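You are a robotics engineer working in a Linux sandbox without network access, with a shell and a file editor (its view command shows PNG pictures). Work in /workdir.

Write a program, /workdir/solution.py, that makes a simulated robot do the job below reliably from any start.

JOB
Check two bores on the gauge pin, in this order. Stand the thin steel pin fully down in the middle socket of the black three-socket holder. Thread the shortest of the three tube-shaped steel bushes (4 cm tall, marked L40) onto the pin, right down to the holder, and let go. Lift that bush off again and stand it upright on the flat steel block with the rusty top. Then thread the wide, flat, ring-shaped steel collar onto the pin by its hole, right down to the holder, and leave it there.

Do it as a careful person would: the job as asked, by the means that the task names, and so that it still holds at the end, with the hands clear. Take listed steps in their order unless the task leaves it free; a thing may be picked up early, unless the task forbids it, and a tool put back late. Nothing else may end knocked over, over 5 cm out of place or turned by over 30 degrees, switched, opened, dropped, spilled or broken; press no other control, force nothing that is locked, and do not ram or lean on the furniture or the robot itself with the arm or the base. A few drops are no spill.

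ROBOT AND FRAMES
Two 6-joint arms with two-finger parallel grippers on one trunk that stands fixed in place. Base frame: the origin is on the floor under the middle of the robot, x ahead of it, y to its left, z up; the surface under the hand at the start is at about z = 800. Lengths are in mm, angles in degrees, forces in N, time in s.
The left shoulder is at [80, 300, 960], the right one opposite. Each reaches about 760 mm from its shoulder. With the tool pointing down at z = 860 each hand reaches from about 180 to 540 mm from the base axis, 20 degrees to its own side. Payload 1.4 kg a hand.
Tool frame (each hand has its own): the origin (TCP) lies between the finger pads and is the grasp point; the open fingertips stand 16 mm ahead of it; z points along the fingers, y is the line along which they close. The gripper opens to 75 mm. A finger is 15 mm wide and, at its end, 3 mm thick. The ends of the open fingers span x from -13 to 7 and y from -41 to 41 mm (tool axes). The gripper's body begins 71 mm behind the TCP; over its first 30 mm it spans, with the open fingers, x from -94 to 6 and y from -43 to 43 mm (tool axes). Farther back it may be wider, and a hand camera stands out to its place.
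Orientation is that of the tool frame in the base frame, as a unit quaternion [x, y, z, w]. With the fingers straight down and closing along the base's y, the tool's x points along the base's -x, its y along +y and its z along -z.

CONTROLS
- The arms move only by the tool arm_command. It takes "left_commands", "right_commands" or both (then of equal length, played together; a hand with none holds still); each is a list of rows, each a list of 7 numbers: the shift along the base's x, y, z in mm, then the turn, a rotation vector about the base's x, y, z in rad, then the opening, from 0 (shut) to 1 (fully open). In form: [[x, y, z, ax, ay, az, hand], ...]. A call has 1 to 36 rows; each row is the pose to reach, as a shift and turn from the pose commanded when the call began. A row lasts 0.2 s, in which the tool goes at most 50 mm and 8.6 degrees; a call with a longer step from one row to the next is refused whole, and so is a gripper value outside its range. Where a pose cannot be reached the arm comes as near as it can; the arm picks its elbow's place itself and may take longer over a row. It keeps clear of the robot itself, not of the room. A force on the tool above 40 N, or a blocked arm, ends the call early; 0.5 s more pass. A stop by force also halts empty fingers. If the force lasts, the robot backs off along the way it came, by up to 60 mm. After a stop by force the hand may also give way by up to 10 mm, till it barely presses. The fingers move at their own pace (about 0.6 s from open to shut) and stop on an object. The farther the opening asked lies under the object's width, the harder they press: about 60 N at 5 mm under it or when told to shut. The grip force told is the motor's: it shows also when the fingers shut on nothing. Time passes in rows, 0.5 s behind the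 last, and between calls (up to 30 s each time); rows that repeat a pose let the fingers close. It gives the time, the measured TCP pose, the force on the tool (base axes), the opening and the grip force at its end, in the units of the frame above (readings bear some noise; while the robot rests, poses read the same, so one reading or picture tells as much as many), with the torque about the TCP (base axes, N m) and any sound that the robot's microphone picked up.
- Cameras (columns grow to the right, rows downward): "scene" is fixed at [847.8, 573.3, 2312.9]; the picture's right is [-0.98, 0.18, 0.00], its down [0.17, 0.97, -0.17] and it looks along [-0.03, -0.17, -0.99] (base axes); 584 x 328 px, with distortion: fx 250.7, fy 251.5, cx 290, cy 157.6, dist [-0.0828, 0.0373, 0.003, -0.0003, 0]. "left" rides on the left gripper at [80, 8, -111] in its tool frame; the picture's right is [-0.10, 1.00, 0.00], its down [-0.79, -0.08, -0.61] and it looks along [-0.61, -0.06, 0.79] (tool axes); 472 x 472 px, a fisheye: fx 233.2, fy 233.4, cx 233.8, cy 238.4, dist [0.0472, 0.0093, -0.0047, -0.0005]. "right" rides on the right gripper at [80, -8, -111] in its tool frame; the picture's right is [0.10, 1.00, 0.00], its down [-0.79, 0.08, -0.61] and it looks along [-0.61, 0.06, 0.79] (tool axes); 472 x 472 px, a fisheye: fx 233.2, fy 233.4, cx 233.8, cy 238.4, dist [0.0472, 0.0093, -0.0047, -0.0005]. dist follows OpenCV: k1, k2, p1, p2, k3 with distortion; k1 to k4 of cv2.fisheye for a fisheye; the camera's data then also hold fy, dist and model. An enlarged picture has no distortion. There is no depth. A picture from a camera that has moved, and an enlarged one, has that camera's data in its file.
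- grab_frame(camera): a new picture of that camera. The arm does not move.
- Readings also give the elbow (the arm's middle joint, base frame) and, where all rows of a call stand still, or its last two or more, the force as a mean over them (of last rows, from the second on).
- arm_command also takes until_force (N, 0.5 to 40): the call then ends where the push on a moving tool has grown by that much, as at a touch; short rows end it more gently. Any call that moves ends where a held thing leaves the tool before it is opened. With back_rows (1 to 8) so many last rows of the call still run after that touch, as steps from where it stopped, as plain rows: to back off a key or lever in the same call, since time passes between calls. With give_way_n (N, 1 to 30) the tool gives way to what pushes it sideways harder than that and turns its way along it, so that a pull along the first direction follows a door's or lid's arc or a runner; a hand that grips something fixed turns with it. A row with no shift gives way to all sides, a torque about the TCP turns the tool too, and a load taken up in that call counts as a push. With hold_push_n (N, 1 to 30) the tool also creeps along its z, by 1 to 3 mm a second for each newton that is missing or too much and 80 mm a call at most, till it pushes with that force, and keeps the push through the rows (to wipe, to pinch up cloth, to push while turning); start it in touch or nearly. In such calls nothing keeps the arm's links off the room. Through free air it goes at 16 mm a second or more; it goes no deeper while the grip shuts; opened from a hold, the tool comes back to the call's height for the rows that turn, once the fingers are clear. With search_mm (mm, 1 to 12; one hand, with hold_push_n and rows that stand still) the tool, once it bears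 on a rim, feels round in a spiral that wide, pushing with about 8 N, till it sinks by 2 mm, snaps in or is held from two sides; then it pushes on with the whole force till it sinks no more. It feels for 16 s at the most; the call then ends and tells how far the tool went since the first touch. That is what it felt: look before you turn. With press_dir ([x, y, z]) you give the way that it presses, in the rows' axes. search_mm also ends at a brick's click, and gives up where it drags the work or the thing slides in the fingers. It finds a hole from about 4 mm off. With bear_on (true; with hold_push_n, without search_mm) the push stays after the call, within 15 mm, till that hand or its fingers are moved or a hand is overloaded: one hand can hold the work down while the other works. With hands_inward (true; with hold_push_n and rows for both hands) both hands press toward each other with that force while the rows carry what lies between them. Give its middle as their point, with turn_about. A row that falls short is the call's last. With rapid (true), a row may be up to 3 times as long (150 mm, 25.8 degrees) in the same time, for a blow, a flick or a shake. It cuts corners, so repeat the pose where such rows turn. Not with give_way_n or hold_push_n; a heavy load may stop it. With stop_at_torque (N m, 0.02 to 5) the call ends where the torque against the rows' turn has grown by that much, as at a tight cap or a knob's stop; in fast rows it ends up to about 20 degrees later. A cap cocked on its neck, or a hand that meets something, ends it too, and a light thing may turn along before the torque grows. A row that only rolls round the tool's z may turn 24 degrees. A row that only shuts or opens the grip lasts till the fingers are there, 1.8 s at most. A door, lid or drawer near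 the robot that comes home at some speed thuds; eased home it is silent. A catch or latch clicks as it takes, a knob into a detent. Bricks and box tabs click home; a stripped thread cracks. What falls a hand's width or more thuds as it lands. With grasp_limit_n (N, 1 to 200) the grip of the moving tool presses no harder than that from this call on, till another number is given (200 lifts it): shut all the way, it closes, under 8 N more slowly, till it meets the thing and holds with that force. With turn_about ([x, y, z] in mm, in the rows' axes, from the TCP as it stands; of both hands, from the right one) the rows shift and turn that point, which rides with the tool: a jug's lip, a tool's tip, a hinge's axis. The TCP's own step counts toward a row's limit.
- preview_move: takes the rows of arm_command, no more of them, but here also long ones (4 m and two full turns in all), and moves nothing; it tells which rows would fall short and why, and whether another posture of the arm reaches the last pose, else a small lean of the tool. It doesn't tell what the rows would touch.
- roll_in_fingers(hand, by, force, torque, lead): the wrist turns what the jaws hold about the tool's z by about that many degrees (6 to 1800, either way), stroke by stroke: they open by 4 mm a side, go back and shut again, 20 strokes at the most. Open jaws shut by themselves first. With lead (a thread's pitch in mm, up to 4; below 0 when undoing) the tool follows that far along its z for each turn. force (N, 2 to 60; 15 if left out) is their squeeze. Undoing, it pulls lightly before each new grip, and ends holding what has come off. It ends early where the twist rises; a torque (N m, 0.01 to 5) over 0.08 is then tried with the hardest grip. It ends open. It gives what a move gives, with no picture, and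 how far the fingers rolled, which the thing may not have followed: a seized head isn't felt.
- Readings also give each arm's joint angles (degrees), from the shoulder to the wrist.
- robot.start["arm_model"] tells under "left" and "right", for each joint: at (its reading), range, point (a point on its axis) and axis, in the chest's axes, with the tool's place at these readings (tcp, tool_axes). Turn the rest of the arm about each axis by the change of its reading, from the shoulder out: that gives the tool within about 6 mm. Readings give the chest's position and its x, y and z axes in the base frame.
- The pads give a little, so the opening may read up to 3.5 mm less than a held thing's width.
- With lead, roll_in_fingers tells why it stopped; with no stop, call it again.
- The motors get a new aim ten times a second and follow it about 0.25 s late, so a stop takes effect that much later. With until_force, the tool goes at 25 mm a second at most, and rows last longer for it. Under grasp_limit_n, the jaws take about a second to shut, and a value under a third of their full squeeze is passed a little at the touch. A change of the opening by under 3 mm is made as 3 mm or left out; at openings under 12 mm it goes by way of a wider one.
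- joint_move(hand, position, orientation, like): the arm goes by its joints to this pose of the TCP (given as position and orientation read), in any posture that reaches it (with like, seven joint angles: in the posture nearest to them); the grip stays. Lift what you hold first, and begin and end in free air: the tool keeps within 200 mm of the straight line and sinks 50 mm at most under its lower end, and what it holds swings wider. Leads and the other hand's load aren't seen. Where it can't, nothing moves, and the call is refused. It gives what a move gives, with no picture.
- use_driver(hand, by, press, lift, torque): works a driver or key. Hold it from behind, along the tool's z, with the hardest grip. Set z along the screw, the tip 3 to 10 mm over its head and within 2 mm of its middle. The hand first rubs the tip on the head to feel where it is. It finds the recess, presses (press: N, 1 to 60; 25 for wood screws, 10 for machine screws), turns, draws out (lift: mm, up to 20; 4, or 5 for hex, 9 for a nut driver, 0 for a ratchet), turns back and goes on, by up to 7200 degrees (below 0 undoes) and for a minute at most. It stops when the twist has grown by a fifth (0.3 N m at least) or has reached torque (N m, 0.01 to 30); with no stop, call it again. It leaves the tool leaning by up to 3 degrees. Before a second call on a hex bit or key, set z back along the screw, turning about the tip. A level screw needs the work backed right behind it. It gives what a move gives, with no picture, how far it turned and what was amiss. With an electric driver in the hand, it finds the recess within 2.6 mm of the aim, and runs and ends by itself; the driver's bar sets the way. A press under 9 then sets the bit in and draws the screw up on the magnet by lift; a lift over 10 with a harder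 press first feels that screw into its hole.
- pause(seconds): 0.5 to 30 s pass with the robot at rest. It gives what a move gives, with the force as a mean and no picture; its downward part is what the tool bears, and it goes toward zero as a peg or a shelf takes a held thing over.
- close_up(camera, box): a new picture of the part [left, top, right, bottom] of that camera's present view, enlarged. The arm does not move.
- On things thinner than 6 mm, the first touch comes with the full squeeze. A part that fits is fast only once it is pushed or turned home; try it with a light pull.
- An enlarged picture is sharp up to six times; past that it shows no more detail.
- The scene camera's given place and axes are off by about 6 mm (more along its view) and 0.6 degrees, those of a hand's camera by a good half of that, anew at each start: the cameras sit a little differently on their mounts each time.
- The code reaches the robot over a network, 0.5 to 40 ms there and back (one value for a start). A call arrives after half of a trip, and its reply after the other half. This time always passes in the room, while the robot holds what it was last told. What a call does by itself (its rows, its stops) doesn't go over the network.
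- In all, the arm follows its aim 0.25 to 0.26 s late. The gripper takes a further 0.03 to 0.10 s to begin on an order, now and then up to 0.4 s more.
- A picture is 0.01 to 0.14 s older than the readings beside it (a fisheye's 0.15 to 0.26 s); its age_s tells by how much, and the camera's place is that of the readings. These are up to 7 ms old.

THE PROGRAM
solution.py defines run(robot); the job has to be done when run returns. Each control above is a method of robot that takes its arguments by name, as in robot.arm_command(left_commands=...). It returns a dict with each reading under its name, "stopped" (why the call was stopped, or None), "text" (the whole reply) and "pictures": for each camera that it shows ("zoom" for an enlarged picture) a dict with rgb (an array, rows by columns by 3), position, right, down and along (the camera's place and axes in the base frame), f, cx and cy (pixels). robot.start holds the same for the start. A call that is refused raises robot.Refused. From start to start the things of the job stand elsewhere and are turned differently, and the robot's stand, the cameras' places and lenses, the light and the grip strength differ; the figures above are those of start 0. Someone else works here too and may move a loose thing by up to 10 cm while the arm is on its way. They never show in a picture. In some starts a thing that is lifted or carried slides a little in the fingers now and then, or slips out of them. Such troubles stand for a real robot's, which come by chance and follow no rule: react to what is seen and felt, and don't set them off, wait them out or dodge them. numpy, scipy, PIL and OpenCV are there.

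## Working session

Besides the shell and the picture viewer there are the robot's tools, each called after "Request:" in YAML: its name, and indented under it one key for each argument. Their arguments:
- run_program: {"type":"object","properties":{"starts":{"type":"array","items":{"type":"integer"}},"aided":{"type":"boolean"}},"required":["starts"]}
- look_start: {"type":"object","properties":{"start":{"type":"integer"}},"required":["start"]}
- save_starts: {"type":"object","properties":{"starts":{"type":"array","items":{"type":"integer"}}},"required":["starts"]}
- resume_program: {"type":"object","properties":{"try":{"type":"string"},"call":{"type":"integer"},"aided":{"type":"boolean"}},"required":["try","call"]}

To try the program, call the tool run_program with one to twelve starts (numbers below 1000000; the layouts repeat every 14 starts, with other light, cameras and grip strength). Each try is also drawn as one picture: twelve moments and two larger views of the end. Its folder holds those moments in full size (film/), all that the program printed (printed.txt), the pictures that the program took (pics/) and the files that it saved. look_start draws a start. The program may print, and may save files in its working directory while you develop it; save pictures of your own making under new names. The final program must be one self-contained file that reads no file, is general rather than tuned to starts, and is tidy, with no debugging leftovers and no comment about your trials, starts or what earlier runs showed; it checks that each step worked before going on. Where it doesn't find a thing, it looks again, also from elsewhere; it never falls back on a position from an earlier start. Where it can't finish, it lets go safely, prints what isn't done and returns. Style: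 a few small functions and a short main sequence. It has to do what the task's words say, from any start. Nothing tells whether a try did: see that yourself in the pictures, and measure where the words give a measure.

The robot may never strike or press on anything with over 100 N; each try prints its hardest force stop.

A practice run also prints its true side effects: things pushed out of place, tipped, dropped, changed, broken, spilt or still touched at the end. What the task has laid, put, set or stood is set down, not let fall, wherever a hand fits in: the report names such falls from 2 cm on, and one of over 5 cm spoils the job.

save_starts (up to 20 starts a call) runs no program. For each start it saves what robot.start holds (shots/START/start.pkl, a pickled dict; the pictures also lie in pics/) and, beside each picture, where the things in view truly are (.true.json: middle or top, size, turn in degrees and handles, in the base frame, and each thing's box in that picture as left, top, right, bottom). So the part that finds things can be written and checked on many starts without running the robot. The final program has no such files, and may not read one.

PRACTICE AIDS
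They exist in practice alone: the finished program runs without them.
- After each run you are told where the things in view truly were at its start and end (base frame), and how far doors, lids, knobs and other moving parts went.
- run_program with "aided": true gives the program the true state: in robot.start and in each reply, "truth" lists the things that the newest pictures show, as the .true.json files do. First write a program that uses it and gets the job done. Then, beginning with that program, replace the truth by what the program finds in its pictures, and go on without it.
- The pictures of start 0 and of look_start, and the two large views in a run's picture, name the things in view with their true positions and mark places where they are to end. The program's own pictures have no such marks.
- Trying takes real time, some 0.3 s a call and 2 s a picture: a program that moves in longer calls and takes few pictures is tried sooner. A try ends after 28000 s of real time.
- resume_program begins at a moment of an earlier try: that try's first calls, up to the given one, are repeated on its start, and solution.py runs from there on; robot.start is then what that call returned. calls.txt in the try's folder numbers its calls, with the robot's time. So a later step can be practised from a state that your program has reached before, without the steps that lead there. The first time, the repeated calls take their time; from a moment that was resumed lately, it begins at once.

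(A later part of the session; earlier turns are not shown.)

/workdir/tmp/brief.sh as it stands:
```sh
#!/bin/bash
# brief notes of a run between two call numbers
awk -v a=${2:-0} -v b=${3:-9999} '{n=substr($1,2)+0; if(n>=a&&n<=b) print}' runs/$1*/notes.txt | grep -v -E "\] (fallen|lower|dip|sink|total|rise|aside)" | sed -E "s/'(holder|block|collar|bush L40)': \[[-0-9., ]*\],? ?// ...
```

Request:
run_program:
  starts: [66,67,68,69,70,71,72,73]

```text
start 66: the program ran to its end; ended at 327 s after 275 calls; force stops 0; side effects: none; picture: runs/030_start66/film.png
truly, at the start (base frame, mm): gauge pin middle [487.0, 126.0, 830.0], turned 157.0 degrees; middle pin socket top [379.0, 20.0, 806.0], turned -90.0 degrees; steel bush middle [439.0, -8.0, 820.0], turned -91.0 degrees; front middle pallet nest top [1473.0, 865.0, 820.0], turned -90.0 degrees; flat steel block middle [542.0, -79.0, 817.0], turned -135.0 degrees; steel collar middle [402.0, -191.0, 811.0], turned 159.0 degrees; steel bush middle [564.0, -285.0, 830.0], turned -84.0 degrees; flanged stub middle [564.0, 190.0, 822.0], turned -90.0 degrees; steel bush middle [599.0, -205.0, 825.0], turned -92.0 degrees; field meter middle [599.0, -415.0, 821.0], turned -90.0 degrees; pin holder middle [379.0, 20.0, 815.0], turned -90.0 degrees; wire brush middle [689.0, -300.0, 820.0], turned -88.0 degrees; grease tin middle [689.0, -105.0, 817.0], turned -90.0 degrees; tare key middle [652.0, 8.0, 850.0], slid to -0.0 (shut 0.0, open 2.0); demagnetiser switch middle [789.0, -344.0, 836.0], turned to -22.0 degrees (shut -22.0, open 22.0); height gauge middle [590.0, -670.0, 1047.0], turned -90.0 degrees
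truly, at the end (base frame, mm): gauge pin middle [368.0, 28.0, 836.0], turned 139.0 degrees; middle pin socket top [368.0, 28.0, 806.0], turned -89.0 degrees; steel bush middle [540.0, -78.0, 855.0], turned -83.0 degrees; front middle pallet nest top [1473.0, 865.0, 820.0], turned -90.0 degrees; flat steel block middle [542.0, -79.0, 817.0], turned -135.0 degrees; steel collar middle [366.0, 30.0, 841.0], turned -131.0 degrees; steel bush middle [564.0, -285.0, 830.0], turned -84.0 degrees; field meter middle [599.0, -415.0, 821.0], turned -90.0 degrees; flanged stub middle [564.0, 190.0, 822.0], turned -90.0 degrees; pin holder middle [368.0, 28.0, 815.0], turned -89.0 degrees; steel bush middle [599.0, -205.0, 825.0], turned -92.0 degrees; gauge probe middle [565.0, -670.0, 1055.0], slid to 0.0 (shut 0.0, open 105.0)
truly, parts that move: tare key slides from 0 (shut) to 2 (open) mm: -0 at the start, -0 to -0 on the way, -0 at the end; demagnetiser switch turns from -22 (shut) to 22 (open) degrees: -22 at the start, -22 to -22 on the way, -22 at the end; gauge probe slides from 0 (shut) to 105 (open) mm: 0 at the start, 0 to 0 on the way, 0 at the end; field meter on key slides from 0 (shut) to 2 (open) mm: -0 at the start, -0 to -0 on the way, -0 at the end
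Trouble: the bush L40 doesn't go down on the block
Done.
1037 275

start 67: the program ran to its end; ended at 563 s after 442 calls; force stops 0; side effects: bush tipped; picture: runs/030_start67/film.png
truly, at the start (base frame, mm): gauge pin middle [448.0, 149.0, 830.0], turned -108.0 degrees; middle pin socket top [430.0, -34.0, 806.0], turned -90.0 degrees; steel bush middle [489.0, -189.0, 820.0], turned -4.0 degrees; front middle pallet nest top [1473.0, 865.0, 820.0], turned -90.0 degrees; flat steel block middle [543.0, -38.0, 817.0], turned 44.0 degrees; steel collar middle [376.0, -192.0, 811.0], turned -73.0 degrees; steel bush middle [615.0, -339.0, 830.0], turned -84.0 degrees; steel bush middle [650.0, -259.0, 825.0], turned -92.0 degrees; pin holder middle [430.0, -34.0, 815.0], turned -90.0 degrees; flanged stub middle [615.0, 136.0, 822.0], turned -90.0 degrees; field meter on key middle [599.0, -507.0, 841.0], slid to -0.0 (shut 0.0, open 2.0); field meter middle [650.0, -469.0, 821.0], turned -90.0 degrees; wire brush middle [740.0, -354.0, 820.0], turned -88.0 degrees; grease tin middle [740.0, -159.0, 817.0], turned -90.0 degrees; demagnetiser switch middle [789.0, -344.0, 836.0], turned to -22.0 degrees (shut -22.0, open 22.0); tare key middle [703.0, -46.0, 850.0], slid to -0.0 (shut 0.0, open 2.0)
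truly, at the end (base frame, mm): gauge pin middle [417.0, -20.0, 836.0], turned -128.0 degrees; middle pin socket top [418.0, -20.0, 806.0], turned -90.0 degrees; steel bush middle [544.0, -37.0, 855.0], turned 149.0 degrees; front middle pallet nest top [1473.0, 865.0, 820.0], turned -90.0 degrees; flat steel block middle [543.0, -38.0, 817.0], turned 44.0 degrees; steel collar middle [415.0, -20.0, 841.0], turned -16.0 degrees; steel bush middle [615.0, -339.0, 830.0], turned -84.0 degrees; gauge on button middle [531.0, -688.0, 1093.0], slid to -0.0 (shut 0.0, open 4.0); gauge probe middle [565.0, -670.0, 1055.0], slid to 0.0 (shut 0.0, open 105.0)
truly, parts that move: field meter on key slides from 0 (shut) to 2 (open) mm: -0 at the start, -0 to -0 on the way, -0 at the end; demagnetiser switch turns from -22 (shut) to 22 (open) degrees: -22 at the start, -22 to -22 on the way, -22 at the end; tare key slides from 0 (shut) to 2 (open) mm: -0 at the start, -0 to -0 on the way, -0 at the end; gauge probe slides from 0 (shut) to 105 (open) mm: 0 at the start, 0 to 0 on the way, 0 at the end; gauge lever turns from 0 (shut) to 70 (open) degrees: 0 at the start, 0 to 0 on the way, 0 at the end; gauge on button slides from 0 (shut) to 4 (open) mm: -0 at the start, -0 to -0 on the way, -0 at the end
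Trouble: the pin doesn't go down its socket
Trouble: the pin doesn't go down its socket
Trouble: the right arm was stopped: stopped in row 11 (right hand): the held thing left the tool; the commanded pose is now the measured one
Trouble: the right arm was stopped: stopped in row 7 (right hand): the held thing left the tool; the commanded pose is now the measured one
Trouble: the right arm was stopped: stopped in row 10 (right hand): the held thing left the tool; the commanded pose is now the measured one
Trouble: lost sight of the collar
Done.
1614 442

start 68: the program ran to its end; ended at 303 s after 241 calls; force stops 0; side effects: none; picture: runs/030_start68/film.png
truly, at the start (base frame, mm): gauge pin middle [489.0, 211.0, 830.0], turned 60.0 degrees; middle pin socket top [426.0, 70.0, 806.0], turned -90.0 degrees; steel bush middle [522.0, -75.0, 820.0], turned 162.0 degrees; front middle pallet nest top [1523.0, 915.0, 820.0], turned -90.0 degrees; flat steel block middle [528.0, 111.0, 817.0], turned -104.0 degrees; steel collar middle [404.0, -151.0, 811.0], turned -111.0 degrees; field meter on key middle [595.0, -403.0, 841.0], slid to -0.0 (shut 0.0, open 2.0); steel bush middle [611.0, -235.0, 830.0], turned -84.0 degrees; flanged stub middle [611.0, 240.0, 822.0], turned -90.0 degrees; pin holder middle [426.0, 70.0, 815.0], turned -90.0 degrees; field meter middle [646.0, -365.0, 821.0], turned -90.0 degrees; steel bush middle [646.0, -155.0, 825.0], turned -92.0 degrees; wire brush middle [736.0, -250.0, 820.0], turned -88.0 degrees; tare key middle [699.0, 58.0, 850.0], slid to -0.0 (shut 0.0, open 2.0); height gauge middle [640.0, -620.0, 1047.0], turned -90.0 degrees; grease tin middle [736.0, -55.0, 817.0], turned -90.0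 degrees
truly, at the end (base frame, mm): gauge pin middle [417.0, 75.0, 836.0], turned 50.0 degrees; middle pin socket top [417.0, 75.0, 806.0], turned -89.0 degrees; steel bush middle [529.0, 110.0, 855.0], turned -145.0 degrees; front middle pallet nest top [1523.0, 915.0, 820.0], turned -90.0 degrees; flat steel block middle [528.0, 111.0, 817.0], turned -104.0 degrees; steel collar middle [416.0, 77.0, 841.0], turned -58.0 degrees; field meter on key middle [595.0, -403.0, 841.0], slid to -0.0 (shut 0.0, open 2.0); pin holder middle [417.0, 75.0, 815.0], turned -89.0 degrees; steel bush middle [611.0, -235.0, 830.0], turned -84.0 degrees; field meter middle [646.0, -365.0, 821.0], turned -90.0 degrees; flanged stub middle [611.0, 240.0, 822.0], turned -90.0 degrees
truly, parts that move: field meter on key slides from 0 (shut) to 2 (open) mm: -0 at the start, -0 to -0 on the way, -0 at the end; tare key slides from 0 (shut) to 2 (open) mm: -0 at the start, -0 to -0 on the way, -0 at the end; gauge probe slides from 0 (shut) to 105 (open) mm: 0 at the start, 0 to 0 on the way, 0 at the end; demagnetiser switch turns from -22 (shut) to 22 (open) degrees: -22 at the start, -22 to -22 on the way, -22 at the end
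Trouble: the bush L40 is not where it seemed to be
Done.
896 241

start 69: the program ran to its end; ended at 276 s after 239 calls; force stops 0; side effects: none; picture: runs/030_start69/film.png
truly, at the start (base frame, mm): gauge pin middle [495.0, 127.0, 830.0], turned -130.0 degrees; middle pin socket top [430.0, 73.0, 806.0], turned -90.0 degrees; steel bush middle [497.0, -87.0, 820.0], turned -17.0 degrees; front middle pallet nest top [1473.0, 865.0, 820.0], turned -90.0 degrees; flat steel block middle [607.0, -7.0, 817.0], turned 132.0 degrees; steel collar middle [469.0, -168.0, 811.0], turned -24.0 degrees; flanged stub middle [615.0, 243.0, 822.0], turned -90.0 degrees; steel bush middle [615.0, -232.0, 830.0], turned -84.0 degrees; pin holder middle [430.0, 73.0, 815.0], turned -90.0 degrees; field meter middle [650.0, -362.0, 821.0], turned -90.0 degrees; steel bush middle [650.0, -152.0, 825.0], turned -92.0 degrees; wire brush middle [740.0, -247.0, 820.0], turned -88.0 degrees; tare key middle [703.0, 61.0, 850.0], slid to -0.0 (shut 0.0, open 2.0); demagnetiser switch middle [789.0, -344.0, 836.0], turned to -22.0 degrees (shut -22.0, open 22.0); height gauge middle [590.0, -670.0, 1047.0], turned -90.0 degrees; grease tin middle [740.0, -52.0, 817.0], turned -90.0 degrees
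truly, at the end (base frame, mm): gauge pin middle [418.0, 76.0, 836.0], turned -140.0 degrees; middle pin socket top [418.0, 76.0, 806.0], turned -90.0 degrees; steel bush middle [609.0, -7.0, 855.0], turned -25.0 degrees; front middle pallet nest top [1473.0, 865.0, 820.0], turned -90.0 degrees; flat steel block middle [607.0, -7.0, 817.0], turned 132.0 degrees; steel collar middle [418.0, 74.0, 841.0], turned 35.0 degrees; pin holder middle [418.0, 76.0, 815.0], turned -90.0 degrees; flanged stub middle [615.0, 243.0, 822.0], turned -90.0 degrees; steel bush middle [615.0, -232.0, 830.0], turned -84.0 degrees; gauge on button middle [531.0, -688.0, 1093.0], slid to -0.0 (shut 0.0, open 4.0); gauge probe middle [565.0, -670.0, 1055.0], slid to 0.0 (shut 0.0, open 105.0); field meter middle [650.0, -362.0, 821.0], turned -90.0 degrees
truly, parts that move: tare key slides from 0 (shut) to 2 (open) mm: -0 at the start, -0 to -0 on the way, -0 at the end; demagnetiser switch turns from -22 (shut) to 22 (open) degrees: -22 at the start, -22 to -22 on the way, -22 at the end; gauge probe slides from 0 (shut) to 105 (open) mm: 0 at the start, 0 to 0 on the way, 0 at the end; field meter on key slides from 0 (shut) to 2 (open) mm: -0 at the start, -0 to -0 on the way, -0 at the end; gauge on button slides from 0 (shut) to 4 (open) mm: -0 at the start, -0 to -0 on the way, -0 at the end
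Done.
861 239

start 70: the program ran to its end; ended at 369 s after 306 calls; force stops 0; side effects: none; picture: runs/030_start70/film.png
truly, at the start (base frame, mm): gauge pin middle [478.0, 142.0, 830.0], turned 94.0 degrees; middle pin socket top [430.0, 118.0, 806.0], turned -90.0 degrees; steel bush middle [485.0, 2.0, 820.0], turned -141.0 degrees; front middle pallet nest top [1473.0, 865.0, 820.0], turned -90.0 degrees; flat steel block middle [573.0, 157.0, 817.0], turned 96.0 degrees; steel collar middle [339.0, -143.0, 811.0], turned 75.0 degrees; pin holder middle [430.0, 118.0, 815.0], turned -90.0 degrees; field meter on key middle [599.0, -355.0, 841.0], slid to -0.0 (shut 0.0, open 2.0); flanged stub middle [615.0, 288.0, 822.0], turned -90.0 degrees; steel bush middle [615.0, -187.0, 830.0], turned -84.0 degrees; field meter middle [650.0, -317.0, 821.0], turned -90.0 degrees; steel bush middle [650.0, -107.0, 825.0], turned -92.0 degrees; wire brush middle [740.0, -202.0, 820.0], turned -88.0 degrees; tare key middle [703.0, 106.0, 850.0], slid to -0.0 (shut 0.0, open 2.0); demagnetiser switch middle [789.0, -344.0, 836.0], turned to -22.0 degrees (shut -22.0, open 22.0); height gauge middle [590.0, -670.0, 1047.0], turned -90.0 degrees
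truly, at the end (base frame, mm): gauge pin middle [421.0, 123.0, 836.0], turned 68.0 degrees; middle pin socket top [421.0, 122.0, 806.0], turned -89.0 degrees; steel bush middle [575.0, 155.0, 855.0], turned -121.0 degrees; front middle pallet nest top [1473.0, 865.0, 820.0], turned -90.0 degrees; flat steel block middle [573.0, 157.0, 817.0], turned 96.0 degrees; steel collar middle [421.0, 120.0, 841.0], turned 62.0 degrees; pin holder middle [421.0, 122.0, 815.0], turned -89.0 degrees; field meter on key middle [599.0, -355.0, 841.0], slid to -0.0 (shut 0.0, open 2.0); flanged stub middle [615.0, 288.0, 822.0], turned -90.0 degrees; gauge on button middle [531.0, -688.0, 1093.0], slid to -0.0 (shut 0.0, open 4.0); gauge probe middle [565.0, -670.0, 1055.0], slid to 0.0 (shut 0.0, open 105.0)
truly, parts that move: field meter on key slides from 0 (shut) to 2 (open) mm: -0 at the start, -0 to -0 on the way, -0 at the end; tare key slides from 0 (shut) to 2 (open) mm: -0 at the start, -0 to -0 on the way, -0 at the end; demagnetiser switch turns from -22 (shut) to 22 (open) degrees: -22 at the start, -22 to -22 on the way, -22 at the end; gauge probe slides from 0 (shut) to 105 (open) mm: 0 at the start, 0 to 0 on the way, 0 at the end; gauge on button slides from 0 (shut) to 4 (open) mm: -0 at the start, -0 to -0 on the way, -0 at the end
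Trouble: the left arm was stopped: stopped in row 7 (left hand): the held thing left the tool; the commanded pose is now the measured one
Trouble: lost sight of the collar
Done.
1094 306

start 71: the program ran to its end; ended at 279 s after 241 calls; force stops 0; side effects: none; picture: runs/030_start71/film.png
truly, at the start (base frame, mm): gauge pin middle [526.0, 228.0, 830.0], turned 148.0 degrees; middle pin socket top [380.0, 128.0, 806.0], turned -90.0 degrees; steel bush middle [458.0, -21.0, 820.0], turned -90.0 degrees; front middle pallet nest top [1423.0, 865.0, 820.0], turned -90.0 degrees; flat steel block middle [545.0, 38.0, 817.0], turned 102.0 degrees; steel collar middle [430.0, -97.0, 811.0], turned -124.0 degrees; field meter on key middle [549.0, -345.0, 841.0], slid to -0.0 (shut 0.0, open 2.0); flanged stub middle [565.0, 298.0, 822.0], turned -90.0 degrees; pin holder middle [380.0, 128.0, 815.0], turned -90.0 degrees; field meter middle [600.0, -307.0, 821.0], turned -90.0 degrees; steel bush middle [565.0, -177.0, 830.0], turned -84.0 degrees; steel bush middle [600.0, -97.0, 825.0], turned -92.0 degrees; wire brush middle [690.0, -192.0, 820.0], turned -88.0 degrees; tare key middle [653.0, 116.0, 850.0], slid to -0.0 (shut 0.0, open 2.0); demagnetiser switch middle [739.0, -344.0, 836.0], turned to -22.0 degrees (shut -22.0, open 22.0); height gauge middle [540.0, -670.0, 1047.0], turned -90.0 degrees
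truly, at the end (base frame, mm): gauge pin middle [371.0, 129.0, 836.0], turned 119.0 degrees; middle pin socket top [371.0, 129.0, 806.0], turned -90.0 degrees; steel bush middle [546.0, 39.0, 855.0], turned -99.0 degrees; front middle pallet nest top [1423.0, 865.0, 820.0], turned -90.0 degrees; flat steel block middle [545.0, 38.0, 817.0], turned 102.0 degrees; steel collar middle [372.0, 126.0, 841.0], turned -73.0 degrees; pin holder middle [371.0, 129.0, 815.0], turned -90.0 degrees; field meter on key middle [549.0, -345.0, 841.0], slid to -0.0 (shut 0.0, open 2.0); flanged stub middle [565.0, 298.0, 822.0], turned -90.0 degrees; gauge zero button middle [481.0, -652.0, 1093.0], slid to -0.0 (shut 0.0, open 4.0); gauge probe middle [515.0, -670.0, 1055.0], slid to 0.0 (shut 0.0, open 105.0); field meter middle [600.0, -307.0, 821.0], turned -90.0 degrees; gauge on button middle [481.0, -688.0, 1093.0], slid to -0.0 (shut 0.0, open 4.0); height gauge middle [540.0, -670.0, 1047.0], turned -90.0 degrees; steel bush middle [565.0, -177.0, 830.0], turned -84.0 degrees; gauge lever middle [460.0, -724.0, 1157.0], turned to 0.0 degrees (shut 0.0, open 70.0)
truly, parts that move: field meter on key slides from 0 (shut) to 2 (open) mm: -0 at the start, -0 to -0 on the way, -0 at the end; tare key slides from 0 (shut) to 2 (open) mm: -0 at the start, -0 to -0 on the way, -0 at the end; demagnetiser switch turns from -22 (shut) to 22 (open) degrees: -22 at the start, -22 to -22 on the way, -22 at the end; gauge probe slides from 0 (shut) to 105 (open) mm: 0 at the start, 0 to 0 on the way, 0 at the end; gauge lever turns from 0 (shut) to 70 (open) degrees: 0 at the start, 0 to 0 on the way, 0 at the end; gauge zero button slides from 0 (shut) to 4 (open) mm: -0 at the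 start, -0 to -0 on the way, -0 at the end; gauge on button slides from 0 (shut) to 4 (open) mm: -0 at the start, -0 to -0 on the way, -0 at the end
Done.
887 241

start 72: the program ran to its end; ended at 283 s after 240 calls; force stops 0; side effects: none; picture: runs/030_start72/film.png
truly, at the start (base frame, mm): gauge pin middle [447.0, 123.0, 830.0], turned -3.0 degrees; middle pin socket top [380.0, 11.0, 806.0], turned -90.0 degrees; steel bush middle [545.0, -68.0, 820.0], turned -77.0 degrees; front middle pallet nest top [1423.0, 815.0, 820.0], turned -90.0 degrees; flat steel block middle [485.0, 27.0, 817.0], turned -74.0 degrees; steel collar middle [395.0, -267.0, 811.0], turned -177.0 degrees; steel bush middle [565.0, -294.0, 830.0], turned -84.0 degrees; flanged stub middle [565.0, 181.0, 822.0], turned -90.0 degrees; field meter on key middle [549.0, -462.0, 841.0], slid to -0.0 (shut 0.0, open 2.0); steel bush middle [600.0, -214.0, 825.0], turned -92.0 degrees; field meter middle [600.0, -424.0, 821.0], turned -90.0 degrees; wire brush middle [690.0, -309.0, 820.0], turned -88.0 degrees; pin holder middle [380.0, 11.0, 815.0], turned -90.0 degrees; grease tin middle [690.0, -114.0, 817.0], turned -90.0 degrees; demagnetiser switch middle [739.0, -394.0, 836.0], turned to -22.0 degrees (shut -22.0, open 22.0); tare key middle [653.0, -1.0, 850.0], slid to -0.0 (shut 0.0, open 2.0)
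truly, at the end (base frame, mm): gauge pin middle [368.0, 21.0, 836.0], turned -47.0 degrees; middle pin socket top [368.0, 20.0, 806.0], turned -92.0 degrees; steel bush middle [485.0, 28.0, 855.0], turned -49.0 degrees; front middle pallet nest top [1423.0, 815.0, 820.0], turned -90.0 degrees; flat steel block middle [485.0, 27.0, 817.0], turned -74.0 degrees; steel collar middle [367.0, 21.0, 841.0], turned -110.0 degrees; field meter on key middle [549.0, -462.0, 841.0], slid to -0.0 (shut 0.0, open 2.0); steel bush middle [565.0, -294.0, 830.0], turned -84.0 degrees; field meter middle [600.0, -424.0, 821.0], turned -90.0 degrees; gauge zero button middle [481.0, -702.0, 1093.0], slid to -0.0 (shut 0.0, open 4.0); steel bush middle [600.0, -214.0, 825.0], turned -92.0 degrees; flanged stub middle [565.0, 181.0, 822.0], turned -90.0 degrees; pin holder middle [368.0, 20.0, 815.0], turned -92.0 degrees; gauge probe middle [515.0, -720.0, 1055.0], slid to 0.0 (shut 0.0, open 105.0); gauge on button middle [481.0, -738.0, 1093.0], slid to -0.0 (shut 0.0, open 4.0)
truly, parts that move: field meter on key slides from 0 (shut) to 2 (open) mm: -0 at the start, -0 to -0 on the way, -0 at the end; demagnetiser switch turns from -22 (shut) to 22 (open) degrees: -22 at the start, -22 to -22 on the way, -22 at the end; tare key slides from 0 (shut) to 2 (open) mm: -0 at the start, -0 to -0 on the way, -0 at the end; gauge zero button slides from 0 (shut) to 4 (open) mm: -0 at the start, -0 to -0 on the way, -0 at the end; gauge probe slides from 0 (shut) to 105 (open) mm: 0 at the start, 0 to 0 on the way, 0 at the end; gauge on button slides from 0 (shut) to 4 (open) mm: -0 at the start, -0 to -0 on the way, -0 at the end
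Done.
860 240

start 73: the program ran to its end; ended at 221 s after 191 calls; force stops 0; side effects: none; picture: runs/030_start73/film.png
truly, at the start (base frame, mm): gauge pin middle [572.0, 290.0, 830.0], turned -88.0 degrees; middle pin socket top [480.0, 133.0, 806.0], turned -90.0 degrees; steel bush middle [645.0, -31.0, 820.0], turned -84.0 degrees; front middle pallet nest top [1523.0, 865.0, 820.0], turned -90.0 degrees; flat steel block middle [559.0, 157.0, 817.0], turned 73.0 degrees; steel collar middle [488.0, -17.0, 811.0], turned -76.0 degrees; field meter on key middle [649.0, -340.0, 841.0], slid to -0.0 (shut 0.0, open 2.0); steel bush middle [665.0, -172.0, 830.0], turned -84.0 degrees; field meter middle [700.0, -302.0, 821.0], turned -90.0 degrees; steel bush middle [700.0, -92.0, 825.0], turned -92.0 degrees; wire brush middle [790.0, -187.0, 820.0], turned -88.0 degrees; pin holder middle [480.0, 133.0, 815.0], turned -90.0 degrees; demagnetiser switch middle [839.0, -344.0, 836.0], turned to -22.0 degrees (shut -22.0, open 22.0)
truly, at the end (base frame, mm): gauge pin middle [475.0, 136.0, 836.0], turned -107.0 degrees; middle pin socket top [475.0, 136.0, 806.0], turned -89.0 degrees; steel bush middle [645.0, -31.0, 820.0], turned -84.0 degrees; front middle pallet nest top [1523.0, 865.0, 820.0], turned -90.0 degrees; flat steel block middle [559.0, 157.0, 817.0], turned 73.0 degrees; steel collar middle [488.0, -17.0, 811.0], turned -76.0 degrees; pin holder middle [475.0, 136.0, 815.0], turned -89.0 degrees; field meter on key middle [649.0, -340.0, 841.0], slid to -0.0 (shut 0.0, open 2.0)
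truly, parts that move: field meter on key slides from 0 (shut) to 2 (open) mm: -0 at the start, -0 to -0 on the way, -0 at the end; demagnetiser switch turns from -22 (shut) to 22 (open) degrees: -22 at the start, -22 to -22 on the way, -22 at the end; tare key slides from 0 (shut) to 2 (open) mm: -0 at the start, -0 to -0 on the way, -0 at the end
Trouble: no hand gets at the bush L40
Trouble: no hand gets at the bush L40
Trouble: no hand gets at the bush L40
Trouble: no hand gets at the bush L40
Trouble: no hand gets at the bush L40
Trouble: no hand gets at the bush L40
Trouble: no hand gets at the bush L40
Trouble: no hand gets at the bush L40
Not done: thread the L40 bush onto the pin; stand that bush on the block; thread the collar onto the pin
597 191
```

```bash
cd /workdir && tmp/brief.sh 030_start73 60 130 | grep -v "\] look" | head -20; grep "survey" runs/030_start73/notes.txt | sed -n 2p | cut -c1-400; echo; tmp/brief.sh 030_start67 | grep -v -E "\] (look|width)" | cut -c1-130
```

```text
[75 77s] seat pin 0.71 d[-1.1 0.5 1. ] r[ 0.4 0.4 -0. ]
[85 84s] survey {}
[85 84s] plan bush L40 left 113.75 pitch 45.00 [466. 129. 830.] False
[85 84s] TROUBLE no hand gets at the bush L40
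[99 101s] survey {}
[99 101s] plan bush L40 left 113.59 pitch 45.00 [466. 129. 830.] False
[99 101s] TROUBLE no hand gets at the bush L40
[113 117s] survey {}
[113 117s] plan bush L40 left 113.59 pitch 45.00 [466. 129. 830.] False
[113 117s] TROUBLE no hand gets at the bush L40
[127 134s] survey {}
[127 134s] plan bush L40 left 113.59 pitch 45.00 [466. 129. 830.] False
[127 134s] TROUBLE no hand gets at the bush L40
[85 84s] survey {'block': [551.0, 149.0], 'holder': [466.0, 129.0], 'collar': [478.0, -27.0], "stub's flange": [661.0, 292.0], 'bush L40': [661.0, 291.0]} [[692.0, -105.0], [636.0, -44.0], [654.0, -188.0]] ['pin']

[14 12s] survey {'pin': [435.0, 162.0], }
[14 12s] plan pin left 1.86 pitch 10.00 [418. -18. 806.] False
[17 26s] spot pin 0.67 d[ 13. -20.7 1.7] r[-1.6 0. -3.9]
[26 35s] grasp error [-3.1 -0.19 -0.5 ]
[29 37s] grasp error [-0.29 -0.09 -0.12]
[32 42s] grip 0.79 d[-0.1 -0.2 0. ] r[-0.2 0.1 2.4]
[35 45s] spot holder 0.89 d[-5.9 -8.3 3.7] r[-0.9 0.9 -1.5]
[36 45s] grip 0.70 d[-0. 0.2 0.2] r[ 0. -0.1 0. ]
[51 59s] drag [0. 0. 0.]
[53 61s] drag [-0.11 0.09 -0.36]
[55 62s] drag [ 0.08 -0.28 0.07]
[57 64s] drag [ 1.07 -1.64 -0.03]
[73 78s] TROUBLE the pin doesn't go down its socket
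[78 83s] grip 0.68 d[-0. 0.2 0.1] r[0.1 0. 0. ]
[82 86s] spot holder 0.83 d[ 11.3 -28.4 5.9] r[-3.2 0.1 -1.3]
[83 86s] grip 0.72 d[-0.1 -0. 0. ] r[-0. 0. 0.]
[92 94s] drag [0. 0. 0.]
[94 96s] drag [ 0.14 -0.3 -0.25]
[110 111s] TROUBLE the pin doesn't go down its socket
[115 116s] grip 0.69 d[-0.4 0.4 0.7] r[-0.1 -0.1 0. ]
[118 118s] spot holder 0.91 d[ 10.8 -26.5 5.8] r[-2.5 0.5 -1. ]
[119 118s] grip 0.72 d[-0. 0.1 0.2] r[ 0. -0.1 0. ]
[122 121s] wider holder 0.21 0.68 d[-32.1 -2.8 -24.9] r[1.7 5.1 1.1]
[126 126s] drag [0. 0. 0.]
[128 128s] drag [0.13 0.17 0.05]
[130 129s] drag [-0.03 0.25 0.39]
[132 131s] drag [ 1.06 0.93 -0.03]
[134 133s] drag [0.62 0.57 0.12]
[136 134s] drag [ 1.47 -0.28 -0.22]
[148 147s] seat pin 0.81 d[-0.6 0.4 0.2] r[ 0.5 -0.1 0.3]
[156 155s] survey {}
[156 155s] plan bush L40 right 2.06 pitch 15.00 [410. -10. 830.] False
[159 169s] spot bush L40 0.63 d[ -0.5 -13.9 -4.9] r[0.4 5.8 3.5]
[169 179s] grasp error [-1.48 -2.48 -2.85]
[173 182s] grasp error [-0.74 0.59 -0.52]
[174 182s] lengths [0.86 0.73 0.72]
[176 187s] TROUBLE the right arm was stopped: stopped in row 11 (right hand): the held thing left the tool
[189 198s] survey {'bush L40': [507.0, -144.0, 'lying'], }
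[189 198s] plan bush L40 right 10.25 pitch -50.00 [ 490. -180. 800.] False
[192 215s] spot bush L40 0.71 d[ 5.8 -13.9 -10.9] r[-1. 3.7 -0.8]
[198 222s] grasp error [-0.78 2.45 -0.04]
[201 224s] grasp error [ 0.16 -0.65 -0.29]
[203 228s] TROUBLE the right arm was stopped: stopped in row 7 (right hand): the held thing left the tool
[217 242s] survey {'bush L40': [493.0, -152.0, 'lying'], }
[217 242s] plan bush L40 right 10.52 pitch -50.00 [ 490. -180. 800.] False
[220 258s] spot bush L40 0.67 d[ 6.2 -14.6 -10.7] r[-4.6 -0.1 -1.2]
[228 266s] grasp error [-1.2 1.8 0.04]
[234 278s] grip 0.93 d[ 2.3 0.5 -0.4] r[-0.9 -0.3 0.1]
[249 301s] plan bush L40 right 2.27 pitch 15.00 [410. -10. 830.] False
[252 306s] spot bush L40 0.69 d[-7. -6.6 5.9] r[2.3 3.5 5.2]
[258 312s] grasp error [ 0.11 -0.36 0.57]
[259 312s] lengths [0.88 0.74 0.73]
[262 317s] grip 0.86 d[-0.2 -0.4 0.4] r[-0.1 -0.1 -2.1]
[265 320s] spot holder 0.84 d[1. 1. 0.4] r[-2.1 0.5 0.5]
[266 320s] grip 0.84 d[-0. 0. 0.] r[ 0.1 0. -2.1]
[287 344s] seat bush L40 0.74 d[-0.5 1.3 -0.2] r[-0.1 -0.3 0.5]
[295 352s] survey {}
[295 352s] plan bush L40 left 4.03 pitch 40.00 [530. -23. 835.] False
[298 369s] spot holder 0.80 d[ 9.6 -27.5 7.7] r[-2.6 -1.1 -2.1]
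[304 376s] grasp error [ 0.02 -1.09 0.24]
[313 387s] grip 0.78 d[-0.3 -0.4 0.3] r[-0.1 -0.2 1.8]
[316 390s] spot block 0.86 d[4.4 1.5 1.4] r[-0.5 -0.4 0.1]
[317 390s] grip 0.81 d[-0. -0. -0.] r[ 0. 0. -0.9]
[340 412s] seat bush L40 0.80 d[0.7 0.1 0.1] r[ 0.2 -0.2 0.3]
[348 421s] survey {}
[348 421s] plan collar right 3.15 pitch 15.00 [405. -6. 830.] False
[351 434s] spot collar 0.68 d[-3.6 10.6 -1.4] r[1. 0.7 1.1]
[356 439s] grasp error [0.58 0.03 0.65]
[358 444s] TROUBLE the right arm was stopped: stopped in row 10 (right hand): the held thing left the tool
[371 456s] survey {}
[371 456s] plan collar right 3.08 pitch 10.00 [405. -6. 830.] False
[374 468s] spot collar 0.58 d[ 0.9 -14.7 -5. ] r[-0.7 4.6 -2.1]
[378 474s] wider collar 0.16 0.17 d[ 0.8 0.3 -1.5] r[-0.5 -1. 0. ]
[378 474s] lost collar 0.16 d[ 0.9 0. -1. ] r[-0.8 0.1 0. ]
[378 474s] TROUBLE lost sight of the collar
[390 486s] survey {}
[390 486s] plan collar right 3.44 pitch 10.00 [405. -6. 830.] False
[393 498s] spot collar 0.60 d[ 0.8 -11.8 -5. ] r[0.3 4.6 2.9]
[403 510s] grasp error [-0.55 0.08 -1.37]
[406 514s] grip 0.87 d[-0. 0.2 -0.3] r[0.2 0. 8.9]
[409 518s] spot holder 0.65 d[ 5.1 -14.9 4.1] r[-1.7 -2.5 -1. ]
[410 518s] grip 0.87 d[-0. 0. 0.] r[0.1 0.1 2.6]
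[419 528s] wider holder 0.60 0.60 d[-0. -0. 0.] r[-0. -0. 0.]
[423 533s] wider holder 0.60 0.60 d[ 0. -0. 0.] r[-0. -0. 0.]
[425 537s] wider holder 0.53 0.55 d[-2. -0.3 1.7] r[0.2 3.3 0.3]
[427 540s] wider holder 0.41 0.41 d[ 0.1 0. -0. ] r[ 0. -0.3 0.1]
[429 542s] wider holder 0.58 0.58 d[-0. 0. 0.] r[0. 0. 0.]
[433 550s] seat collar 0.77 d[-2.2 -0.1 -0.9] r[ 0.6 0.2 -0. ]
```

View /workdir/runs/030_start73/film.png

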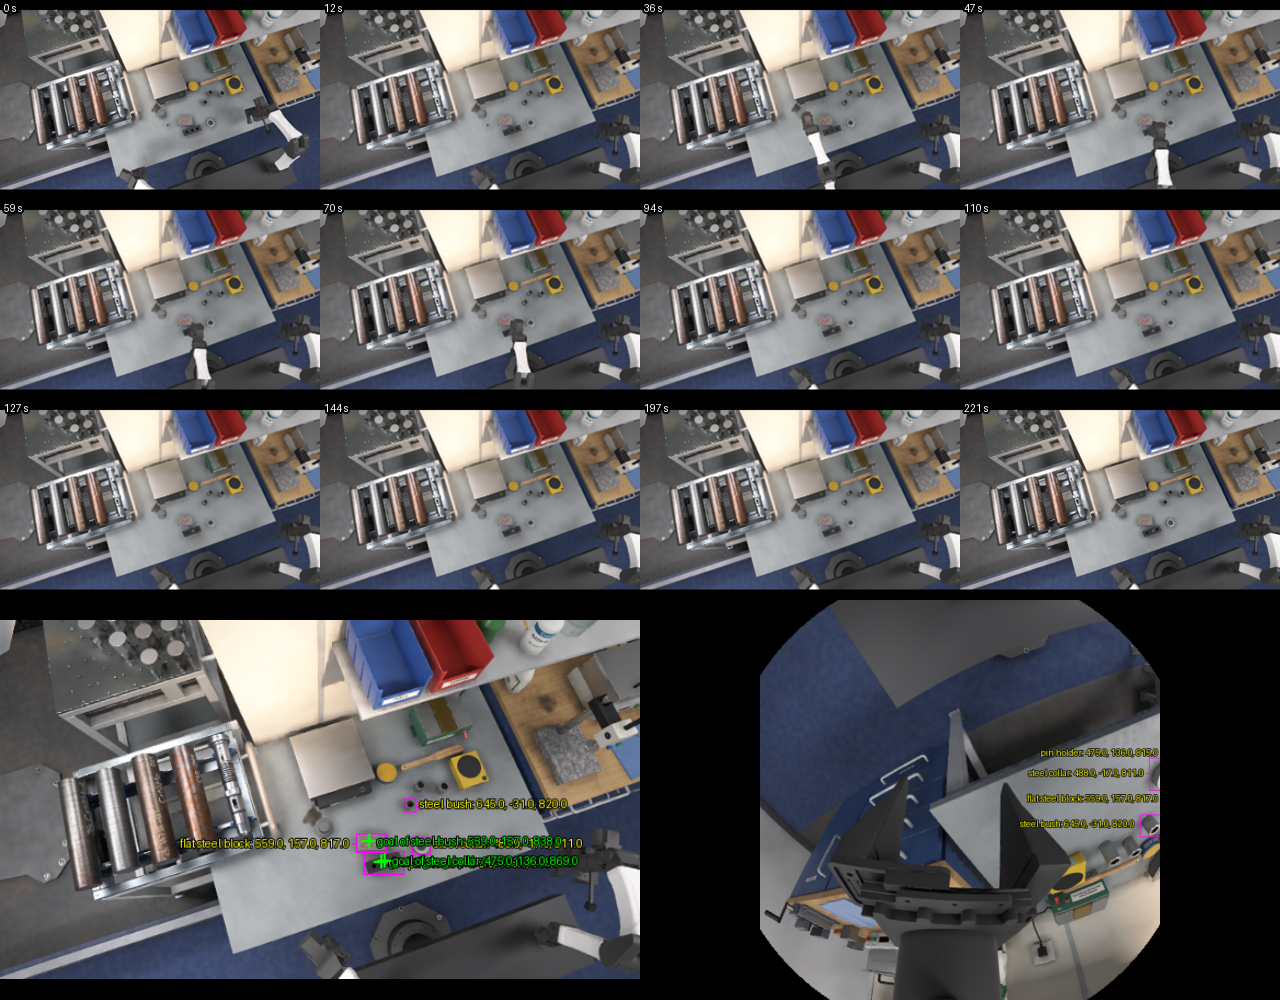

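View /workdir/runs/030_start67/film.png

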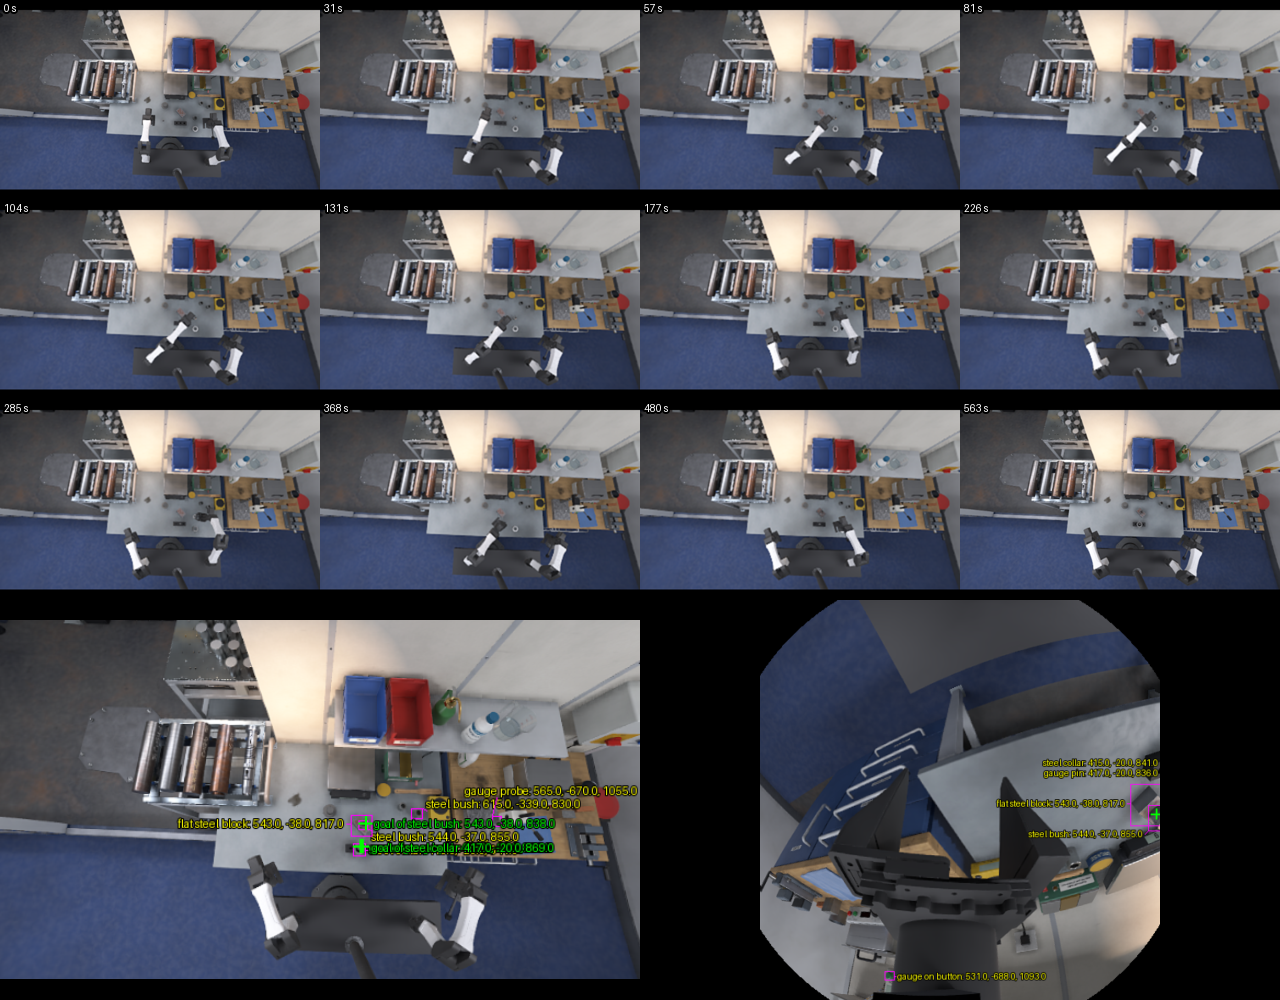

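```bash
cd /workdir && awk '{n=substr($1,2)+0; if(n>=33&&n<=148) print}' runs/030_start67/notes.txt | grep -E "\] (look|dip|sink|total|spot|wider)" | cut -c1-150; ls runs/030_start67 | head -20 | tr '\n' ' '; cat tmp/show.py
```

```text
[35 45s] spot holder 0.89 d[-5.9 -8.3  3.7] r[-0.9  0.9 -1.5]
[37 45s] look [0.92 0.64] d[ 0.1 -0.   0. ] r[ 0.6 -0.   0.2] d[ 0.4 -0.6 -0.8] r[ 0.1  0.3 -0. ]
[39 48s] look [0.91 0.69] d[-1.7 -1.1 -0.1] r[-0.5  0.2 -0.3] d[-0.1  0.   0.1] r[-0.  0. -0.]
[41 50s] look [0.91 0.73] d[0.1 0.1 0.3] r[ 0.1 -0.1  0.1] d[-0.1  0.2  0.1] r[ 0.  -0.1  0. ]
[43 52s] look [0.89 0.7 ] d[ 1.6  0.9 -0.1] r[-0.1 -0.1  0.2] d[-0.1  0.1  0.2] r[-0.1 -0.1 -0. ]
[45 54s] look [0.88 0.68] d[ 0.5  0.7 -1.2] r[ 0.  -0.1  0. ] d[-0.2  0.2  0.2] r[ 0. -0.  0.]
[47 56s] look [0.86 0.72] d[-0.1 -0.3  1.6] r[-0.1  0.1 -0. ] d[ 0.1  0.  -0. ] r[ 0. -0.  0.]
[49 58s] look [0.85 0.68] d[-0.1  0.  -0.3] r[ 0.  -0.1  0.1] d[ 0.  -0.2 -0. ] r[-0.1 -0.  -0. ]
[51 59s] look [0.83 0.71] d[0.  0.1 0.2] r[0.  0.1 0. ] d[0. 0. 0.] r[ 0. -0.  0.]
[51 59s] dip [ 4.09 -0.47  1.15] [ 1.8 -1.6 -2.3]
[53 61s] look [0.83] d[ 0.2 -0.2  0.4] r[-0.1 -0.  -0.1]
[53 61s] dip [ 3.49 -0.61  0.43] [ 5.2 -4.9 -2.9]
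[55 62s] look [0.83] d[-0.2  0.5 -0.4] r[ 0.1  0.  -0.1]
[55 62s] dip [ 0.25  0.08 -0.43] [ 4.3 -4.  -0.7]
[57 64s] look [0.82] d[-0.9  1.4  0.1] r[ 0.  -0.   0.2]
[57 64s] dip [ 0.46  0.27 -1.8 ] [ 4.4 -4.1  0.4]
[59 66s] look [0.83] d[-2.3  1.4 -2.3] r[0.1 0.5 0.3]
[59 66s] sink [ 2.02 -1.05  5.79] [-1.09  0.61] [-7.3  5.4 -2. ]
[61 68s] look [0.83] d[0.5 0.2 0.2] r[-0.  -0.1  0.1]
[61 68s] sink [ 1.81 -0.85  1.5 ] [-0.32 -0.14] [-5.5  5.3 -2.4]
[63 70s] look [0.81] d[ 0.1 -0.1 -0.1] r[-0.   0.1  0. ]
[63 70s] sink [ 1.45 -1.07 -0.21] [-0.05 -0.29] [ 0.3 -0.5  1. ]
[65 72s] look [0.83] d[ 0.  -0.4 -0.3] r[-0.  0. -0.]
[65 72s] sink [ 1.51 -1.08 -0.3 ] [-0.16  0.46] [ 4.6 -5.5  5.8]
[67 73s] look [0.84] d[-0.3  0.1 -0.5] r[ 0.1 -0.   0. ]
[67 73s] sink [ 1.55 -1.11 -0.27] [-0.18  0.48] [-2.8  1.9  4.1]
[69 75s] look [0.84] d[ 0.  -0.4 -0.2] r[-0.  -0.  -0.1]
[69 75s] sink [ 1.56 -1.12 -0.31] [-0.14  0.43] [-0.1 -0.2  5.5]
[71 77s] look [0.83] d[-0.2  0.  -0.4] r[ 0.1  0.  -0. ]
[71 77s] sink [ 1.6  -1.15 -0.25] [0.16 0.12] [-5.6  4.9  4.3]
[73 78s] look [0.83] d[ 0.3  0.  -0.2] r[0. 0. 0.]
[73 78s] sink [ 1.6  -1.18 -0.26] [0.14 0.13] [0.  0.5 8.1]
[82 86s] spot holder 0.83 d[ 11.3 -28.4   5.9] r[-3.2  0.1 -1.3]
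[84 86s] look [0.83 0.7 ] d[0.1 0.1 0.2] r[ 0.5 -0.1  0.2] d[ 0.1 -0.2 -0.4] r[ 0.1  0.2 -2.8]
[86 90s] look [0.87 0.7 ] d[-5.1  5.4 -3.6] r[ 0.1 -0.1 -0.3] d[-0.   0.1  0.1] r[-0.1 -0.1  0. ]
[88 91s] look [0.84 0.68] d[ 2.2 -1.4  2.6] r[-0.4 -0.5  0.1] d[ 0.  -0.2 -0.2] r[ 0.1  0.1 -0. ]
[90 93s] look [0.85 0.7 ] d[-0.8 -0.8 -0. ] r[ 0.   0.2 -0.1] d[ 0.2 -0.2 -0.1] r[-0.1 -0.  -0. ]
[92 94s] look [0.83 0.69] d[-0.1 -0.3 -0.3] r[ 0.1 -0.2  0. ] d[0.  0.1 0. ] r[ 0.1 -0.   0. ]
[92 94s] dip [ 3.57 -0.37  1.25] [ 2.  -1.2 -0.9]
[94 96s] look [0.82] d[-0.1  0.2  0.3] r[-0.1 -0.  -0.1]
[94 96s] dip [ 0.91  0.12 -2.19] [ 5.2 -5.1 -0.4]
[96 98s] look [0.84] d[-1.   1.3 -2.1] r[0.2 0.3 0.5]
[96 98s] sink [ 1.77 -3.72  6.61] [-1.2   1.28] [-7.4  5.9 -1.9]
[98 100s] look [0.84] d[ 0.3 -0.5 -0.1] r[-0.3  0.1 -0.1]
[98 100s] sink [ 2.71 -4.6   2.57] [-0.06  0.03] [-5.6  4.4 -2.6]
[100 102s] look [0.84] d[ 0.2 -0.3  0.2] r[ 0. -0.  0.]
[100 102s] sink [ 3.02 -4.9  -0.66] [-0.06  0.06] [ 6.3 -5.5  3. ]
[102 104s] look [0.83] d[-0.1 -0.  -0.4] r[-0.1  0.  -0.1]
[102 104s] sink [ 3.01 -4.9  -0.63] [-0.36  0.19] [ 4.9 -5.9  4.7]
[104 106s] look [0.82] d[-0.1  0.2 -0.5] r[ 0.1 -0.   0. ]
[104 106s] sink [ 3.03 -4.93 -0.64] [-0.38  0.19] [ 5.4 -3.9  6.8]
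[106 107s] look [0.84] d[ 0.1  0.2 -0.7] r[-0.   0.1  0.1]
[106 107s] sink [ 3.1  -4.94 -0.67] [-0.15  0.08] [-5.1  4.5  2.9]
[108 109s] look [0.84] d[-0.  -0.2 -0.1] r[ 0.   0.1 -0. ]
[108 109s] sink [ 3.12 -4.97 -0.69] [-0.2   0.11] [ 3.  -1.1  7.9]
[110 111s] look [0.85] d[0.3 0.3 0.1] r[-0. -0.  0.]
[110 111s] sink [ 3.17 -5.03 -0.71] [-0.07  0.06] [-0.6  0.6  6.3]
[118 118s] spot holder 0.91 d[ 10.8 -26.5   5.8] r[-2.5  0.5 -1. ]
[120 118s] look [0.91 0.69] d[-0.1  0.1  0.1] r[ 0.1 -0.   0. ] d[ 0.2 -0.1 -0.3] r[ 0.2 -0.1  0. ]
[122 121s] wider holder 0.21 0.68 d[-32.1  -2.8 -24.9] r[1.7 5.1 1.1]
[122 121s] look [0.68 0.71] d[-22.8  20.9 -23.5] r[2.7 2.7 0. ] d[-0.1 -0.1 -0. ] r[-0.1  0.2 -0. ]
[124 124s] look [0.76 0.66] d[ 19.2 -16.2  23.8] r[-3.3 -3.5 -0.2] d[ 0.4 -0.4 -0.6] r[0.2 0.1 0. ]
[126 126s] look [0.84 0.64] d[-0.   0.3  0.8] r[ 0.1 -0.1 -0.1] d[-0.3  0.   0.4] r[-0.2 -0.  -0. ]
[126 126s] dip [ 4.57 -0.23  2.41] [ 2.  -1.7  0.7]
[128 128s] look [0.84] d[-0.2 -0.1 -0.1] r[ 0.1  0.  -0. ]
[128 128s] dip [ 5.28 -0.26  2.  ] [ 1.5 -2.   0.8]
[130 129s] look [0.84] d[ 0.  -0.2 -0.4] r[-0.1  0.1 -0. ]
[130 129s] dip [ 4.95 -0.19  0.14] [ 3.  -3.6  3.1]
[132 131s] look [0.83] d[-0.7 -0.8  0.5] r[-0.  -0.3 -0.1]
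[132 131s] dip [ 4.98 -0.07  0.2 ] [ 6.7 -6.5  1.8]
[134 133s] look [0.82] d[ 0.3  0.4 -0.2] r[ 0.   0.1 -0.1]
[134 133s] dip [4.91 0.03 0.18] [ 3.8 -4.7  1.7]
[136 134s] look [0.8] d[-0.8  0.8  0.4] r[-0. -0. -0.]
[136 134s] dip [ 0.92  0.41 -2.4 ] [ 4.4 -3.7  0.9]
[138 137s] look [0.83] d[-4.4  4.2 -2.5] r[0.1 0.4 0.7]
[138 137s] sink [ 0.21 -0.36 -2.91] [ 0.07 -0.09] [-6.6  5.4 -2.1]
[140 139s] look [0.83] d[-0.1 -0.3  0. ] r[ 0.1 -0.   0. ]
[140 139s] sink [ 0.32 -0.48 -3.82] [ 0.18 -0.18] [ 0.1 -1.1  0.9]
[142 141s] look [0.81] d[-0.6 -0.6  0.4] r[-0.1 -0.  -0.1]
[142 141s] sink [  0.09  -0.41 -15.89] [ 0.31 -0.31] [ 4.2 -3.   1.3]
[144 142s] look [0.81] d[0.7 0.8 0.3] r[-0.1  0.   0. ]
[144 142s] sink [  0.13  -0.41 -23.93] [ 0.35 -0.33] [ 4.2 -3.9 -0.3]
calls.txt film film.png log.pkl notes.txt pics printed.txt shots.pkl solution.py v014.jpg v017.jpg v021.jpg v026.jpg v029.jpg v032.jpg v035.jpg v036.jpg v037.jpg v039.jpg v041.jpg import sys,glob,os; sys.path.insert(0,'/workdir')
from lib import *
d=sorted(glob.glob(f'runs/{sys.argv[1]}*'))[-1]
fs=sorted(glob.glob(d+'/v*.jpg'))
if sys.argv[2:]: fs=[f for f in fs if os.path.basename(f)[1:4].lstrip('0') in sys.argv[2:]]
ims=[cv2.imread(f)[:,:,::-1] for f in fs]; ims=[i for i in ims if i.shape[1]<600 or len(ims)<3]
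sheet(ims,min(4,len(ims)),'tmp/a.png',0.75)
```

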